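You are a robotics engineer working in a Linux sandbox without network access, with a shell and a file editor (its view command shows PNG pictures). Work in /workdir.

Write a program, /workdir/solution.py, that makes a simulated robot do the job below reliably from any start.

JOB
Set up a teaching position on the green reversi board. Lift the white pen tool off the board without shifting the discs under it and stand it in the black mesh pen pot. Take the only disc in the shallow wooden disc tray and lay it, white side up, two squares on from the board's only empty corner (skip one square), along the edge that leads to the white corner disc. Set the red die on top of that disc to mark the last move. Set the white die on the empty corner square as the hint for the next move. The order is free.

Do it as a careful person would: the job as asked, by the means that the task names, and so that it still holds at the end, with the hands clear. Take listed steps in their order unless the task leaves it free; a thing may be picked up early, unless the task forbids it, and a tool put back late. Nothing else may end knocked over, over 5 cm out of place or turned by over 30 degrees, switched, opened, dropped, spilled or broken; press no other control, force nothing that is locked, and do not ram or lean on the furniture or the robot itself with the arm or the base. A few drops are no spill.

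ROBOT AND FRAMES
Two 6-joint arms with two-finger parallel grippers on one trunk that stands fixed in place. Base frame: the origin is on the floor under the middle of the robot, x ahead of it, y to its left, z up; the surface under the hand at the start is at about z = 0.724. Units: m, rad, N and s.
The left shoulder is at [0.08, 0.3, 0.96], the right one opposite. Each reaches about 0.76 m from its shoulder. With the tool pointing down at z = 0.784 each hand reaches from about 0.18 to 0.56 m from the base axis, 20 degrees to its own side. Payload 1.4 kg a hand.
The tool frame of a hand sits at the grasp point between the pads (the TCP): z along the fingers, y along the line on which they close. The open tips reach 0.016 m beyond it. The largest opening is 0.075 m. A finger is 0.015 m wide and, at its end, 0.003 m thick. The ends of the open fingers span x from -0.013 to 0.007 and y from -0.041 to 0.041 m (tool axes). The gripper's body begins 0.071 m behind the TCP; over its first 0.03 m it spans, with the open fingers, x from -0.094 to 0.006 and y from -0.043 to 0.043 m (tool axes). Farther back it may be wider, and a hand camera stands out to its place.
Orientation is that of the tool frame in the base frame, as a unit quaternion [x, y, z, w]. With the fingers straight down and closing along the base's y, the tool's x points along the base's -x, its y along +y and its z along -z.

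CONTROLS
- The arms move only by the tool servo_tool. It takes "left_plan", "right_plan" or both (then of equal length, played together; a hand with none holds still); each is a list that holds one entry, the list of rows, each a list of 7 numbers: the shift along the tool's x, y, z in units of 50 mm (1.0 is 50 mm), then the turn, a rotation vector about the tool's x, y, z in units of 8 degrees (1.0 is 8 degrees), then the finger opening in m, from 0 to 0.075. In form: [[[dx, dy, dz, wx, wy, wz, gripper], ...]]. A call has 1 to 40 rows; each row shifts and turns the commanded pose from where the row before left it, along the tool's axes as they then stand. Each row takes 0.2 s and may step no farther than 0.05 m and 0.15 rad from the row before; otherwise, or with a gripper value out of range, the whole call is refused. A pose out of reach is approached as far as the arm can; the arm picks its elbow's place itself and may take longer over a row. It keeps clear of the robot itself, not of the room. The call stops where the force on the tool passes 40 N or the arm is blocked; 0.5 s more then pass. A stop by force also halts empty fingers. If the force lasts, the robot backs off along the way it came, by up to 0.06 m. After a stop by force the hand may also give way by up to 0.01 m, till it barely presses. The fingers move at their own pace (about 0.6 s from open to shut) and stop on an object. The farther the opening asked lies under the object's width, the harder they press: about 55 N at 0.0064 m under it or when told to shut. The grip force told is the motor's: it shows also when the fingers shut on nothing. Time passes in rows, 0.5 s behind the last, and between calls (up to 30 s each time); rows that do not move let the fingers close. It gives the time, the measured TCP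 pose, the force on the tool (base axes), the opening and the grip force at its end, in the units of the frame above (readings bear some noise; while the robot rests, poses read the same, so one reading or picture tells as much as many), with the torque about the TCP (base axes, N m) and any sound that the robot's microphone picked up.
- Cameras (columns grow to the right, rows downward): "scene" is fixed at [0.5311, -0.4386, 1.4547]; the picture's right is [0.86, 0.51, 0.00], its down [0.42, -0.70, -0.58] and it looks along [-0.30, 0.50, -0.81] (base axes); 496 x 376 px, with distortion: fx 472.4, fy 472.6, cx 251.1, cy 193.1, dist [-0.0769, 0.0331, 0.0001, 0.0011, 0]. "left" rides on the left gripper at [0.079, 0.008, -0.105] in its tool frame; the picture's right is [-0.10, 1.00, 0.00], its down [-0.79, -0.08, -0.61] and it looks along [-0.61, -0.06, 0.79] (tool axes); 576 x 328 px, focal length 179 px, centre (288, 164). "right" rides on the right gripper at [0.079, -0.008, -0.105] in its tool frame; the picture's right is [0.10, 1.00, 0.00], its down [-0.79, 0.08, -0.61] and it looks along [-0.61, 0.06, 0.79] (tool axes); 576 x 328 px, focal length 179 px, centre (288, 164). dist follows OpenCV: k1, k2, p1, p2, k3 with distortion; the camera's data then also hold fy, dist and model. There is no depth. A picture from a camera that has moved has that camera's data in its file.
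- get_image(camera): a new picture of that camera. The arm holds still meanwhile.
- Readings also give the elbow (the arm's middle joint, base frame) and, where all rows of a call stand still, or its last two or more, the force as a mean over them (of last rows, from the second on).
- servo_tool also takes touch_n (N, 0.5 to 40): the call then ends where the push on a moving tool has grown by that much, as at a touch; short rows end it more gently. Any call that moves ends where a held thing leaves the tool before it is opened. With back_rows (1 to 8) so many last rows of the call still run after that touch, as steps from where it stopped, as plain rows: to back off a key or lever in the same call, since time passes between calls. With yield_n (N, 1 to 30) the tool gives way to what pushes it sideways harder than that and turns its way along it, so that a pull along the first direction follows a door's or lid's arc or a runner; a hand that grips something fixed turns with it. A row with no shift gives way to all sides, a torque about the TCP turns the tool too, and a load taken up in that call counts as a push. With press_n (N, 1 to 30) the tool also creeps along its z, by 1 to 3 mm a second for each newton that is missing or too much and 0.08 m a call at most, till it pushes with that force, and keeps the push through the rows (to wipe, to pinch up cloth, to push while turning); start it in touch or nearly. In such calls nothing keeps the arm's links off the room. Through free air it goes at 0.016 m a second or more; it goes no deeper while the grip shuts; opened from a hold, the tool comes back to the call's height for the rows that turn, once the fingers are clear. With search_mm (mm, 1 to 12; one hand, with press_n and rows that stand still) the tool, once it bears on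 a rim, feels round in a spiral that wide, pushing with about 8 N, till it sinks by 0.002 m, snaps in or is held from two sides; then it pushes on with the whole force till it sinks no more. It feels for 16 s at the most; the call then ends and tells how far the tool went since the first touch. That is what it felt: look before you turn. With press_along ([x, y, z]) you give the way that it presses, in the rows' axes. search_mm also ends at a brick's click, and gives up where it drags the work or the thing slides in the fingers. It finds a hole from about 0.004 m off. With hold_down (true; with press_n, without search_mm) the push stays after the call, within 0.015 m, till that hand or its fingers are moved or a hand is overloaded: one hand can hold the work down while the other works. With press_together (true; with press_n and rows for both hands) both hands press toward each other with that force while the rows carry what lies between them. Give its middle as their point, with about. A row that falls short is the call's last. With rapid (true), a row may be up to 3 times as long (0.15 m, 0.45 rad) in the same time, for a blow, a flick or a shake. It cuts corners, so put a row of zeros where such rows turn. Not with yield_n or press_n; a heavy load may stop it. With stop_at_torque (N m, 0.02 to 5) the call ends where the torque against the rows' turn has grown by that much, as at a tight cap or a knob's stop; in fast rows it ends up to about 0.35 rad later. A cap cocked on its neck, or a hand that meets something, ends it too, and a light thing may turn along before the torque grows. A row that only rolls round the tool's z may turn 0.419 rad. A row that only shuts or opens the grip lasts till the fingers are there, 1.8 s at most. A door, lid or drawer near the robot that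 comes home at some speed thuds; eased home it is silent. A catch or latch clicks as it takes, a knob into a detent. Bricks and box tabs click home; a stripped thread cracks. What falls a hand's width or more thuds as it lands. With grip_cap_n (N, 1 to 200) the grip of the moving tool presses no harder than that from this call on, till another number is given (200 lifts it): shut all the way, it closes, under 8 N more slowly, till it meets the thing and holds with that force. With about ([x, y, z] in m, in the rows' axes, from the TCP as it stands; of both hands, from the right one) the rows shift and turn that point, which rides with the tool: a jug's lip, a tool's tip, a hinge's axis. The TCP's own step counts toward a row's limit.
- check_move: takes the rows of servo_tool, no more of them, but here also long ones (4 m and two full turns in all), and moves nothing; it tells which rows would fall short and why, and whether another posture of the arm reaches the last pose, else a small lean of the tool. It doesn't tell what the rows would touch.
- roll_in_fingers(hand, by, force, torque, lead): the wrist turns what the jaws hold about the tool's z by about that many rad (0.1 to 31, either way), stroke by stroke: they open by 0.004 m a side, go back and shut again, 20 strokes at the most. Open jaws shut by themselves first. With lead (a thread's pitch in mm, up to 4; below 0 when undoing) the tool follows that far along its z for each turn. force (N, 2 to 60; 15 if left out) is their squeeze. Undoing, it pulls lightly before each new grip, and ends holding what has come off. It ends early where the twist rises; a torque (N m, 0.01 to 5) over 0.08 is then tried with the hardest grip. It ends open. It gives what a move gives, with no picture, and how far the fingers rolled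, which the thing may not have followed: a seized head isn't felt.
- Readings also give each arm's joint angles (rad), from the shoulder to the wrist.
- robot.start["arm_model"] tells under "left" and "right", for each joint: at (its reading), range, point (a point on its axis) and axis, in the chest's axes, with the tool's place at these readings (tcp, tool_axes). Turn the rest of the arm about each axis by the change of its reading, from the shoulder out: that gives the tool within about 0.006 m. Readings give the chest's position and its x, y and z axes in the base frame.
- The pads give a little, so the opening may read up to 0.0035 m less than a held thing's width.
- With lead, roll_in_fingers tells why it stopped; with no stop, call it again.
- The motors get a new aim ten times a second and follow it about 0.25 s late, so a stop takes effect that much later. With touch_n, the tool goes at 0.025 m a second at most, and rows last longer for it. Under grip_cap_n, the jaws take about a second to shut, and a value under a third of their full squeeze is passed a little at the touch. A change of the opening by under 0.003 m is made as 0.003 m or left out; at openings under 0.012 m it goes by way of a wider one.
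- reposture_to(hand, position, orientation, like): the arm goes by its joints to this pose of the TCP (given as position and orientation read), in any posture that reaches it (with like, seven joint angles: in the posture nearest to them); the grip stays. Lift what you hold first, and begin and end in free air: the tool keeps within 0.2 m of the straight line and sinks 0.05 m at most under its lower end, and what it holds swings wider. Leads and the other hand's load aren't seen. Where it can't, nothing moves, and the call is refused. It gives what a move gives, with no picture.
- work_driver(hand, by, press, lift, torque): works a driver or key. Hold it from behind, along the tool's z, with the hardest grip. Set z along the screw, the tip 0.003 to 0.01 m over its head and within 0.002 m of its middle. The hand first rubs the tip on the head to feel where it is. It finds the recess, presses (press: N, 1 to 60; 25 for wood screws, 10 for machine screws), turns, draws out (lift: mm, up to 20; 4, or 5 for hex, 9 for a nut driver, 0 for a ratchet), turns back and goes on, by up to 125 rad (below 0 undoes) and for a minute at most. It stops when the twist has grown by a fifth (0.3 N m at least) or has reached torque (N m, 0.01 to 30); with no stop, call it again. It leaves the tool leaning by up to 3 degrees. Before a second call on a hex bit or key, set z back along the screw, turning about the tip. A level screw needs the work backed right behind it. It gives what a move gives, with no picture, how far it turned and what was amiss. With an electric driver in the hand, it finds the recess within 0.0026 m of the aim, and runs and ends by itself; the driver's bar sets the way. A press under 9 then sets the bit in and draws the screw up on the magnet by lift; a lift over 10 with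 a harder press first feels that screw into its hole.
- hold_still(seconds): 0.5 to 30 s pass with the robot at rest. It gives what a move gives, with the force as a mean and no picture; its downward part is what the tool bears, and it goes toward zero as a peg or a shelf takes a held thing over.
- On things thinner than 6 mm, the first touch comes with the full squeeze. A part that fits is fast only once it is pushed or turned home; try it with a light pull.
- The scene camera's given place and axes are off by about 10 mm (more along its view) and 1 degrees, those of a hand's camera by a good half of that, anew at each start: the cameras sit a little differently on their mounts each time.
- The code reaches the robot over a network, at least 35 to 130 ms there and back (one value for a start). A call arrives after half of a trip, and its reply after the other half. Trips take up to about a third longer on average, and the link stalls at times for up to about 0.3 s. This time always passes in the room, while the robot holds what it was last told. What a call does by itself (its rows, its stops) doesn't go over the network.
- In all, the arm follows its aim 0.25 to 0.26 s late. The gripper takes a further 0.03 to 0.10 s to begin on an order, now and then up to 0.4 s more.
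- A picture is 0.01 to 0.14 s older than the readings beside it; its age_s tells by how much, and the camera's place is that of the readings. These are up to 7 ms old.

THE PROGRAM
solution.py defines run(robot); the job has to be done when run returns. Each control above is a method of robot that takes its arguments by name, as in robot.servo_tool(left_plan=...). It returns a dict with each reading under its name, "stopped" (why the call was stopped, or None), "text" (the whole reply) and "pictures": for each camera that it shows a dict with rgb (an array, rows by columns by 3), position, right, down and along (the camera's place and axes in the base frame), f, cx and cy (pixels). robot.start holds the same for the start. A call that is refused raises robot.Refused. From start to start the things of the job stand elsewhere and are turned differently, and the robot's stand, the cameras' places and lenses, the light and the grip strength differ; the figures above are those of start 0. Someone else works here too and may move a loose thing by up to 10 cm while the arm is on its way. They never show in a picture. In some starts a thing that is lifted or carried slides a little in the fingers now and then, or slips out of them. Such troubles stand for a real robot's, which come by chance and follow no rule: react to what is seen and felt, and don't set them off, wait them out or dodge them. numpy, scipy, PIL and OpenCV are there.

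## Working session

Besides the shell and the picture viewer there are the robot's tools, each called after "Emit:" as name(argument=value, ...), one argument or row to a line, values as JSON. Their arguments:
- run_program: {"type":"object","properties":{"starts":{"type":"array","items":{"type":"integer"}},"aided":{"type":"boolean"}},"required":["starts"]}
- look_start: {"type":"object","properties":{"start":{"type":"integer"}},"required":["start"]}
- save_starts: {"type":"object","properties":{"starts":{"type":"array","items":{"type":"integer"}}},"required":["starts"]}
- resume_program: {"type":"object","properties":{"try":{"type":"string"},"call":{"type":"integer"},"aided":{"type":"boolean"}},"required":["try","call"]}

Start 0 reads:
time: 0.0
left_position: [0.4011, 0.3065, 0.919]
left_orientation: [0.005, 1.0, 0.002, -0.007]
left_wrist_force: [-1.2, -0.2, 0.5]
left_moment: [0.02, -0.01, 0.04]
left_opening: 0.075
left_grasp_force: 0.0
left_joint angles: [-0.012, 0.468, 0.0, 1.491, 1.197, 1.576, -0.023]
left_elbow: [0.199, 0.3021, 1.1961]
right_position: [0.2704, -0.0295, 0.9439]
right_orientation: [-0.002, 1.0, -0.006, -0.001]
right_wrist_force: [-0.6, -0.6, 0.3]
right_moment: [-0.03, 0.0, 0.02]
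right_opening: 0.075
right_grasp_force: 0.1
right_joint angles: [0.82, 0.4, 0.0, 1.489, 1.265, 1.578, 0.815]
right_elbow: [0.144, -0.2099, 1.2031]
chest position: [0.0001, 0.0002, 0.9601]
chest axes: [[1.0, 0.0, 0.0], [0.0, 1.0, 0.0], [0.0, 0.0, 1.0]]
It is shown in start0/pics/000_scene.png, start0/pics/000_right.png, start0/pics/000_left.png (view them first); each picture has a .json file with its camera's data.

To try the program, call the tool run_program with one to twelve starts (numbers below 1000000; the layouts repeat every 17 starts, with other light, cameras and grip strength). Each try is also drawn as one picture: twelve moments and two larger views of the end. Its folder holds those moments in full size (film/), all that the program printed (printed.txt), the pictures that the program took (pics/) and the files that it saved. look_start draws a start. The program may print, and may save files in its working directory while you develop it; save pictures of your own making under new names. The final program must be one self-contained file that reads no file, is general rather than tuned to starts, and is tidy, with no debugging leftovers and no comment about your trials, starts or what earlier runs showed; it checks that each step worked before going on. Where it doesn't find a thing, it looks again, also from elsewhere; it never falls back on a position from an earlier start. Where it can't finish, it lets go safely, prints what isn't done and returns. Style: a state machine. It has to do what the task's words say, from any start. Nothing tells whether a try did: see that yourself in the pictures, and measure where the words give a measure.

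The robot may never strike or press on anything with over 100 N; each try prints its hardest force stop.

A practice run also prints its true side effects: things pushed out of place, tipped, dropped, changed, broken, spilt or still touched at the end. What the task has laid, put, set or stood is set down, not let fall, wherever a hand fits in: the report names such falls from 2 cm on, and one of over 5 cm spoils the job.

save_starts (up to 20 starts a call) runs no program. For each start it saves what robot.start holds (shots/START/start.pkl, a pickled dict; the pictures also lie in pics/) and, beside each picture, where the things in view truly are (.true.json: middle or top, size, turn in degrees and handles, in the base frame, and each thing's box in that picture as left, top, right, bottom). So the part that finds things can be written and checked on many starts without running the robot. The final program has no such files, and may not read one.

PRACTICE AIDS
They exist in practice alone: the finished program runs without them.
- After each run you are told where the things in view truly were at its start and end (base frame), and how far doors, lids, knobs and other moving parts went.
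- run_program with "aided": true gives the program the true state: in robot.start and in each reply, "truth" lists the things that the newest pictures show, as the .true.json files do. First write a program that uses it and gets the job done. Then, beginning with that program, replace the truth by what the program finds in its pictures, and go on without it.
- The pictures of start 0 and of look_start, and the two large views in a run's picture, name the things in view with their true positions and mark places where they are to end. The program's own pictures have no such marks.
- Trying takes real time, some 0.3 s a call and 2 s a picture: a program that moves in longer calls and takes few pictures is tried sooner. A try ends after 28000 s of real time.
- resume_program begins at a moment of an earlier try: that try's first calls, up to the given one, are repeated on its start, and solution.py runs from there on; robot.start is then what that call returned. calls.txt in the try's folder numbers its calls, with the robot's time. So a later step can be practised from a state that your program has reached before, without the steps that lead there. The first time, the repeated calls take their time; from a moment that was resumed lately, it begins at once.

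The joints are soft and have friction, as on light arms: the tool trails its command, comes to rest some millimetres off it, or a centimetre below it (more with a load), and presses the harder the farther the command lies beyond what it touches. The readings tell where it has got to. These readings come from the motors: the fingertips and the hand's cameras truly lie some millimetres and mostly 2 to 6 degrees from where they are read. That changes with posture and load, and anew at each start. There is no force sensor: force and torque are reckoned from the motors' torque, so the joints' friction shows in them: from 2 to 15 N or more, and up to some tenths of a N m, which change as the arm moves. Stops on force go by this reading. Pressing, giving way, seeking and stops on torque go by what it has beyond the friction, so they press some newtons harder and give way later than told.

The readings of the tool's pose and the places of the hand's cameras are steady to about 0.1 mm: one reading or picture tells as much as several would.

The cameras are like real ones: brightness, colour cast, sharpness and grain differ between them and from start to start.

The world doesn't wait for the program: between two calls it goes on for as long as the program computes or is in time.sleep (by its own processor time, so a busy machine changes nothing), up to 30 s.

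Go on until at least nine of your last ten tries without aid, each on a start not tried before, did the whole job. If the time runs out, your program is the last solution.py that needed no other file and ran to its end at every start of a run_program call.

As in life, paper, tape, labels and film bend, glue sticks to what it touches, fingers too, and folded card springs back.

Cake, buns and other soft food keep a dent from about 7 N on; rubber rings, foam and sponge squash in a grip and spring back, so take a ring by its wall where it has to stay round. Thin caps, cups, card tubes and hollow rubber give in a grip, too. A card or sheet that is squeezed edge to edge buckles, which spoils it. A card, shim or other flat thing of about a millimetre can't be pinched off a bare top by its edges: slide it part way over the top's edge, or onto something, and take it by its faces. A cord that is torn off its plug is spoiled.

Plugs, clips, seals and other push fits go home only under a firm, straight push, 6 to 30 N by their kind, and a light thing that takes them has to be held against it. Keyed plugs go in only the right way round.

```bash
cd /workdir; ls -laR . | head -50; cat start0/pics/*.json; nproc; free -g; python3 -c "import cv2, scipy, numpy; print(cv2.__version__, scipy.__version__, numpy.__version__)"; python3 --version; pip list 2>/dev/null
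```

```text
.:
total 16
drwxr-xr-x  4 agent agent 4096 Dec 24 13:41 .
drwxr-xr-x 22 root  root  4096 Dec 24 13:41 ..
drwxr-xr-x  2 agent agent 4096 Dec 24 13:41 pics
drwxr-xr-x  3 agent agent 4096 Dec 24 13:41 start0

./pics:
total 8
drwxr-xr-x 2 agent agent 4096 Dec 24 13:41 .
drwxr-xr-x 4 agent agent 4096 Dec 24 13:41 ..

./start0:
total 12
drwxr-xr-x 3 agent agent 4096 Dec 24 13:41 .
drwxr-xr-x 4 agent agent 4096 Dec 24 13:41 ..
drwxr-xr-x 2 agent agent 4096 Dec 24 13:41 pics

./start0/pics:
total 944
drwxr-xr-x 2 agent agent   4096 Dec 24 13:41 .
drwxr-xr-x 3 agent agent   4096 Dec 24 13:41 ..
-rw-r--r-- 1 agent agent    197 Jan  1  1970 000_left.json
-rw-r--r-- 1 agent agent 299456 Jan  1  1970 000_left.png
-rw-r--r-- 1 agent agent    198 Jan  1  1970 000_right.json
-rw-r--r-- 1 agent agent 335456 Jan  1  1970 000_right.png
-rw-r--r-- 1 agent agent    276 Jan  1  1970 000_scene.json
-rw-r--r-- 1 agent agent 306126 Jan  1  1970 000_scene.png
{"position": [0.323, 0.3148, 1.0251], "right": [0.1083, 0.9941, 0.0036], "down": [0.795, -0.0887, 0.6001], "along": [0.5969, -0.0621, -0.7999], "f": 179.0, "cx": 288.0, "cy": 164.0, "age_s": 0.018}{"position": [0.1925, -0.037, 1.049], "right": [-0.1023, 0.9947, -0.0122], "down": [0.7884, 0.0886, 0.6086], "along": [0.6065, 0.0526, -0.7933], "f": 179.0, "cx": 288.0, "cy": 164.0, "age_s": 0.054}{"position": [0.5311, -0.4386, 1.4547], "right": [0.8577, 0.5141, 0.0], "down": [0.4187, -0.6986, -0.5802], "along": [-0.2983, 0.4977, -0.8145], "f": 472.4, "cx": 251.1, "cy": 193.1, "fy": 472.6, "dist": [-0.0769, 0.0331, 0.0001, 0.0011, 0], "model": "radial", "age_s": 0.056}2
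               total        used        free      shared  buff/cache   available
Mem:               3           0           3           0           0           3
Swap:              0           0           0
4.12.0 1.16.1 2.3.5
Python 3.13.15
```

View /workdir/start0/pics/000_scene.png

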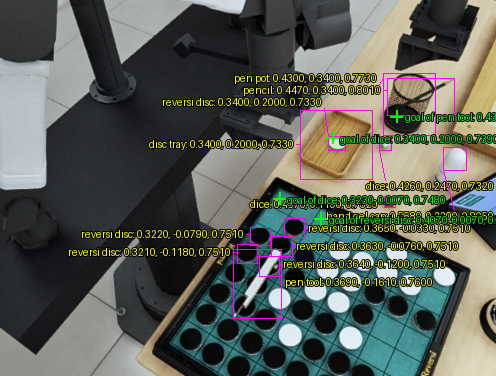

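View /workdir/start0/pics/000_right.png

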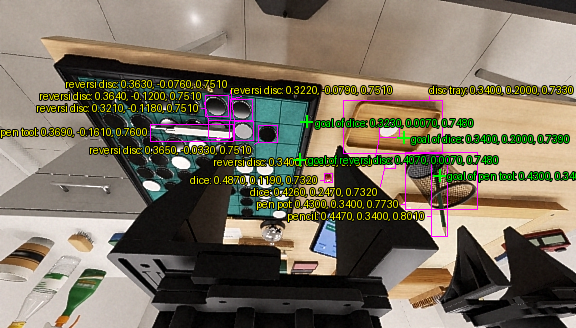

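View /workdir/start0/pics/000_left.png

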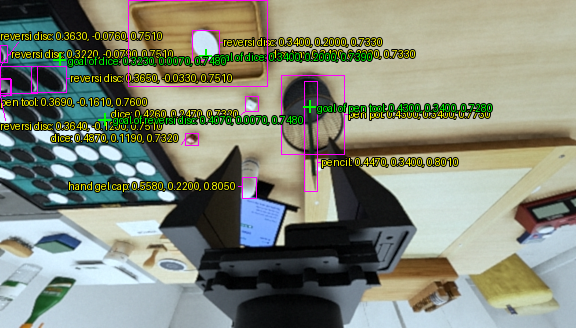

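Emit:
save_starts(
  starts=[0,1,2,3,4,5,6,7,8,9,10,11,12,13,14,15,16],
)

```text
shots/0: start.pkl, pics/000_scene.true.json, pics/000_right.true.json, pics/000_left.true.json
shots/1: start.pkl, pics/000_scene.true.json, pics/000_right.true.json, pics/000_left.true.json
shots/2: start.pkl, pics/000_scene.true.json, pics/000_right.true.json, pics/000_left.true.json
shots/3: start.pkl, pics/000_scene.true.json, pics/000_right.true.json, pics/000_left.true.json
shots/4: start.pkl, pics/000_scene.true.json, pics/000_right.true.json, pics/000_left.true.json
shots/5: start.pkl, pics/000_scene.true.json, pics/000_right.true.json, pics/000_left.true.json
shots/6: start.pkl, pics/000_scene.true.json, pics/000_right.true.json, pics/000_left.true.json
shots/7: start.pkl, pics/000_scene.true.json, pics/000_right.true.json, pics/000_left.true.json
shots/8: start.pkl, pics/000_scene.true.json, pics/000_right.true.json, pics/000_left.true.json
shots/9: start.pkl, pics/000_scene.true.json, pics/000_right.true.json, pics/000_left.true.json
shots/10: start.pkl, pics/000_scene.true.json, pics/000_right.true.json, pics/000_left.true.json
shots/11: start.pkl, pics/000_scene.true.json, pics/000_right.true.json, pics/000_left.true.json
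shots/12: start.pkl, pics/000_scene.true.json, pics/000_right.true.json, pics/000_left.true.json
shots/13: start.pkl, pics/000_scene.true.json, pics/000_right.true.json, pics/000_left.true.json
shots/14: start.pkl, pics/000_scene.true.json, pics/000_right.true.json, pics/000_left.true.json
shots/15: start.pkl, pics/000_scene.true.json, pics/000_right.true.json, pics/000_left.true.json
shots/16: start.pkl, pics/000_scene.true.json, pics/000_right.true.json, pics/000_left.true.json
```

```bash
cd /workdir; ls -R shots/0; cat shots/0/pics/000_scene.true.json; echo; cat shots/0/pics/000_right.true.json; echo; python3 -c "
import pickle
s=pickle.load(open('shots/0/start.pkl','rb'))
for k,v in s.items():
    if k=='pictures':
        for c,p in v.items():
            print(c,{a:(b if a!='rgb' else b.shape) for a,b in p.items()})
    else: print(k,':',v)
"
```

```text
shots/0:
pics
start.pkl

shots/0/pics:
000_left.json
000_left.png
000_left.true.json
000_right.json
000_right.png
000_right.true.json
000_scene.json
000_scene.png
000_scene.true.json
{"time_s": 0.0, "things": [{"name": "pen tool", "centre": [0.369, -0.161, 0.76], "size": [0.135, 0.02, 0.011], "yaw": -90.0, "tilt": 0, "foot_top_z": [0.754, 0.766], "box": [233, 249, 281, 318]}, {"name": "pen pot", "top": [0.43, 0.34, 0.728], "size": [0.055, 0.055], "yaw": -90.0}, {"name": "reversi disc", "centre": [0.34, 0.2, 0.733], "size": [0.034, 0.034, 0.006], "yaw": -90.0, "tilt": 0, "foot_top_z": [0.729, 0.736], "box": [328, 136, 345, 150]}, {"name": "board square a six", "top": [0.407, 0.007, 0.748], "size": [0.042, 0.042], "yaw": -90.0}, {"name": "dice", "centre": [0.487, 0.119, 0.732], "size": [0.016, 0.016, 0.016], "yaw": -64.0, "tilt": 0, "foot_top_z": [0.724, 0.74], "box": [384, 196, 395, 207]}, {"name": "dice", "centre":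 [0.426, 0.247, 0.732], "size": [0.016, 0.016, 0.016], "yaw": -36.0, "tilt": 0, "foot_top_z": [0.724, 0.74], "box": [379, 139, 391, 150]}, {"name": "board square a eight", "top": [0.323, 0.007, 0.748], "size": [0.042, 0.042], "yaw": -90.0}, {"name": "pencil", "centre": [0.447, 0.34, 0.801], "size": [0.008, 0.007, 0.171], "yaw": -90.0, "tilt": 35, "foot_top_z": [0.728, 0.873], "box": [387, 78, 454, 115]}, {"name": "pen pot", "centre": [0.43, 0.34, 0.773], "size": [0.08, 0.08, 0.098], "yaw": -90.0, "tilt": 0, "foot_top_z": [0.724, 0.822], "box": [383, 73, 435, 135]}, {"name": "reversi disc", "centre": [0.322, -0.079, 0.751], "size": [0.034, 0.034, 0.006], "yaw": 78.0, "tilt": 0, "foot_top_z": [0.748, 0.754], "box": [250, 227, 270, 245]}, {"name": "hand gel cap", "centre": [0.558, 0.22, 0.805], "size": [0.036, 0.036, 0.029], "yaw": -70.0, "tilt": 0, "foot_top_z": [0.791, 0.82], "box": [443, 147, 466, 170]}, {"name": "reversi disc", "centre": [0.365, -0.033, 0.751], "size": [0.034, 0.034, 0.006], "yaw": 179.0, "tilt": 0, "foot_top_z": [0.748, 0.754], "box": [284, 218, 304, 237]}, {"name": "reversi disc", "centre": [0.363, -0.076, 0.751], "size": [0.034, 0.034, 0.006], "yaw": -70.0, "tilt": 0, "foot_top_z": [0.748, 0.754], "box": [271, 236, 292, 256]}, {"name": "reversi disc", "centre": [0.321, -0.118, 0.751], "size": [0.034, 0.034, 0.006], "yaw": -171.0, "tilt": 0, "foot_top_z": [0.748, 0.754], "box": [237, 244, 257, 263]}, {"name": "disc tray", "centre": [0.34, 0.2, 0.733], "size": [0.16, 0.095, 0.018], "yaw": -90.0, "tilt": 0, "foot_top_z": [0.724, 0.742], "box": [300, 110, 372, 179]}, {"name": "reversi disc", "centre": [0.364, -0.12, 0.751], "size": [0.034, 0.034, 0.006], "yaw": 41.0, "tilt": 0, "foot_top_z": [0.748, 0.754], "box": [259, 256, 279, 276]}]}
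{"time_s": 0.0, "things": [{"name": "pen tool", "centre": [0.369, -0.161, 0.76], "size": [0.135, 0.02, 0.011], "yaw": -90.0, "tilt": 0, "foot_top_z": [0.754, 0.766], "box": [150, 124, 233, 141]}, {"name": "pen pot", "top": [0.43, 0.34, 0.728], "size": [0.055, 0.055], "yaw": -90.0}, {"name": "reversi disc", "centre": [0.34, 0.2, 0.733], "size": [0.034, 0.034, 0.006], "yaw": -90.0, "tilt": 0, "foot_top_z": [0.729, 0.736], "box": [379, 120, 399, 137]}, {"name": "board square a six", "top": [0.407, 0.007, 0.748], "size": [0.042, 0.042], "yaw": -90.0}, {"name": "dice", "centre": [0.487, 0.119, 0.732], "size": [0.016, 0.016, 0.016], "yaw": -64.0, "tilt": 0, "foot_top_z": [0.724, 0.74], "box": [324, 173, 332, 182]}, {"name": "dice", "centre": [0.426, 0.247, 0.732], "size": [0.016, 0.016, 0.016], "yaw": -36.0, "tilt": 0, "foot_top_z": [0.724, 0.74], "box": [384, 158, 395, 168]}, {"name": "board square a eight", "top": [0.323, 0.007, 0.748], "size": [0.042, 0.042], "yaw": -90.0}, {"name": "pencil", "centre": [0.447, 0.34, 0.801], "size": [0.008, 0.007, 0.171], "yaw": -90.0, "tilt": 35, "foot_top_z": [0.728, 0.873], "box": [431, 156, 447, 236]}, {"name": "pen pot", "centre": [0.43, 0.34, 0.773], "size": [0.08, 0.08, 0.098], "yaw": -90.0, "tilt": 0, "foot_top_z": [0.724, 0.822], "box": [405, 152, 477, 209]}, {"name": "reversi disc", "centre": [0.322, -0.079, 0.751], "size": [0.034, 0.034, 0.006], "yaw": 78.0, "tilt": 0, "foot_top_z": [0.748, 0.754], "box": [230, 99, 252, 120]}, {"name": "hand gel cap", "centre": [0.558, 0.22, 0.805], "size": [0.036, 0.036, 0.029], "yaw": -70.0, "tilt": 0, "foot_top_z": [0.791, 0.82]}, {"name": "reversi disc", "centre": [0.365, -0.033, 0.751], "size": [0.034, 0.034, 0.006], "yaw": 179.0, "tilt": 0, "foot_top_z": [0.748, 0.754], "box": [258, 125, 277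, 142]}, {"name": "reversi disc", "centre": [0.363, -0.076, 0.751], "size": [0.034, 0.034, 0.006], "yaw": -70.0, "tilt": 0, "foot_top_z": [0.748, 0.754], "box": [234, 121, 253, 140]}, {"name": "reversi disc", "centre": [0.321, -0.118, 0.751], "size": [0.034, 0.034, 0.006], "yaw": -171.0, "tilt": 0, "foot_top_z": [0.748, 0.754], "box": [205, 95, 228, 116]}, {"name": "disc tray", "centre": [0.34, 0.2, 0.733], "size": [0.16, 0.095, 0.018], "yaw": -90.0, "tilt": 0, "foot_top_z": [0.724, 0.742], "box": [343, 100, 442, 153]}, {"name": "reversi disc", "centre": [0.364, -0.12, 0.751], "size": [0.034, 0.034, 0.006], "yaw": 41.0, "tilt": 0, "foot_top_z": [0.748, 0.754], "box": [208, 120, 229, 138]}]}
stopped : None
text : time: 0.0
left_position: [0.4011, 0.3065, 0.919]
left_orientation: [0.005, 1.0, 0.002, -0.007]
left_wrist_force: [-1.2, -0.2, 0.5]
left_moment: [0.02, -0.01, 0.04]
left_opening: 0.075
left_grasp_force: 0.0
left_joint angles: [-0.012, 0.468, 0.0, 1.491, 1.197, 1.576, -0.023]
left_elbow: [0.199, 0.3021, 1.1961]
right_position: [0.2704, -0.0295, 0.9439]
right_orientation: [-0.002, 1.0, -0.006, -0.001]
right_wrist_force: [-0.6, -0.6, 0.3]
right_moment: [-0.03, 0.0, 0.02]
right_opening: 0.075
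right_grasp_force: 0.1
right_joint angles: [0.82, 0.4, 0.0, 1.489, 1.265, 1.578, 0.815]
right_elbow: [0.144, -0.2099, 1.2031]
chest position: [0.0001, 0.0002, 0.9601]
chest axes: [[1.0, 0.0, 0.0], [0.0, 1.0, 0.0], [0.0, 0.0, 1.0]]
time : 0.0
left_position : [0.4011, 0.3065, 0.919]
left_orientation : [0.005, 1.0, 0.002, -0.007]
left_wrist_force : [-1.2, -0.2, 0.5]
left_moment : [0.02, -0.01, 0.04]
left_opening : 0.075
left_grasp_force : 0.0
left_joint angles : [-0.012, 0.468, 0.0, 1.491, 1.197, 1.576, -0.023]
left_elbow : [0.199, 0.3021, 1.1961]
right_position : [0.2704, -0.0295, 0.9439]
right_orientation : [-0.002, 1.0, -0.006, -0.001]
right_wrist_force : [-0.6, -0.6, 0.3]
right_moment : [-0.03, 0.0, 0.02]
right_opening : 0.075
right_grasp_force : 0.1
right_joint angles : [0.82, 0.4, 0.0, 1.489, 1.265, 1.578, 0.815]
right_elbow : [0.144, -0.2099, 1.2031]
chest position : [0.0001, 0.0002, 0.9601]
chest axes : [[1.0, 0.0, 0.0], [0.0, 1.0, 0.0], [0.0, 0.0, 1.0]]
scene {'position': array([ 0.5311, -0.4386,  1.4547]), 'right': array([0.8577, 0.5141, 0.    ]), 'down': array([ 0.4187, -0.6986, -0.5802]), 'along': array([-0.2983,  0.4977, -0.8145]), 'f': 472.4, 'cx': 251.1, 'cy': 193.1, 'fy': 472.6, 'dist': array([-0.0769,  0.0331,  0.0001,  0.0011,  0.    ]), 'model': 'radial', 'age_s': 0.056, 'rgb': (376, 496, 3)}
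right {'position': array([ 0.1925, -0.037 ,  1.049 ]), 'right': array([-0.1023,  0.9947, -0.0122]), 'down': array([0.7884, 0.0886, 0.6086]), 'along': array([ 0.6065,  0.0526, -0.7933]), 'f': 179.0, 'cx': 288.0, 'cy': 164.0, 'age_s': 0.054, 'rgb': (328, 576, 3)}
left {'position': array([0.323 , 0.3148, 1.0251]), 'right': array([0.1083, 0.9941, 0.0036]), 'down': array([ 0.795 , -0.0887,  0.6001]), 'along': array([ 0.5969, -0.0621, -0.7999]), 'f': 179.0, 'cx': 288.0, 'cy': 164.0, 'age_s': 0.018, 'rgb': (328, 576, 3)}
arm_model : {'left': {'at': [-0.01292, 0.4674, 0.0, 1.49069, 1.19712, 1.57603, -0.02356], 'range': [[-2.58309, 3.01942], [-1.53589, 2.05949], [0.0, 0.0], [0.03491, 3.05433], [-1.53589, 1.53589], [0.03491, 3.10669], [-2.05949, 2.05949]], 'point': [[0.06, 0.3, -0.0409], [0.08, 0.3002, 0.0], [0.08, 0.3002, 0.0], [0.1989, 0.3018, 0.2357], [0.4484, 0.305, 0.1987], [0.4869, 0.3055, 0.1242], [0.4469, 0.3052, 0.0894]], 'axis': [[0.0, 0.0, -1.0], [-0.013, 0.9999, 0.0], [0.0, 0.0, 0.0], [-0.013, 0.9999, 0.0], [-0.013, 0.9999, 0.0], [0.9998, 0.013, -0.0136], [0.0137, -0.0051, 0.9999]], 'slides': [False, False, False, False, False, False, False], 'tcp': [0.4011, 0.3063, -0.0409], 'tool_axes': [[-0.9999, 0.0106, 0.0138], [0.0106, 0.9999, 0.005], [-0.0137, 0.0051, -0.9999]]}, 'right': {'at': [0.81943, 0.39898, 0.0, 1.48877, 1.26449, 1.57813, 0.81472], 'range': [[-2.58309, 3.01942], [-1.53589, 2.05949], [0.0, 0.0], [0.03491, 3.05433], [-1.53589, 1.53589], [0.03491, 3.10669], [-2.05949, 2.05949]], 'point': [[0.06, -0.3, -0.0409], [0.0736, -0.2854, 0.0], [0.0736, -0.2854, 0.0], [0.1436, -0.2104, 0.2433], [0.3153, -0.0266, 0.2239], [0.3417, 0.0016, 0.1495], [0.3147, -0.0277, 0.1146]], 'axis': [[0.0, 0.0, 1.0], [-0.7308, 0.6826, 0.0], [0.0, 0.0, 0.0], [-0.7308, 0.6826, 0.0], [-0.7308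, 0.6826, 0.0], [-0.6825, -0.7308, 0.0107], [-0.002, -0.0128, -0.9999]], 'slides': [False, False, False, False, False, False, False], 'tcp': [0.2704, -0.0296, -0.0163], 'tool_axes': [[-1.0, -0.0048, 0.0021], [-0.0049, 0.9999, -0.0128], [-0.002, -0.0128, -0.9999]]}}
```

```bash
cd /workdir; mkdir -p v; cat > mont.py <<'E'
import sys,cv2,numpy as np
def mont(files,cols,out,scale=1):
    ims=[cv2.imread(f) for f in files]
    ims=[cv2.resize(i,None,fx=scale,fy=scale,interpolation=cv2.INTER_CUBIC) for i in ims]
    h=max(i.shape[0] for i in ims);w=max(i.shape[1] for i in ims)
    rows=(len(ims)+cols-1)//cols
    M=np.zeros((rows*h,cols*w,3),np.uint8)
    for k,i in enumerate(ims):
        cv2.putText(i,files[k][-28:],(3,12),0,0.4,(0,255,255),1)
        M[k//cols*h:k//cols*h+i.shape[0],k%cols*w:k%cols*w+i.shape[1]]=i
    cv2.imwrite(out,M)
if __name__=='__main__':
    mont(sys.argv[4:],int(sys.argv[2]),sys.argv[1],float(sys.argv[3]))
E
python3 mont.py v/a.png 3 1 shots/{0,1,2,3,4,5,6,7,8}/pics/000_scene.png; python3 mont.py v/b.png 3 1 shots/{9,10,11,12,13,14,15,16}/pics/000_scene.png
```

```text
(no output)
```

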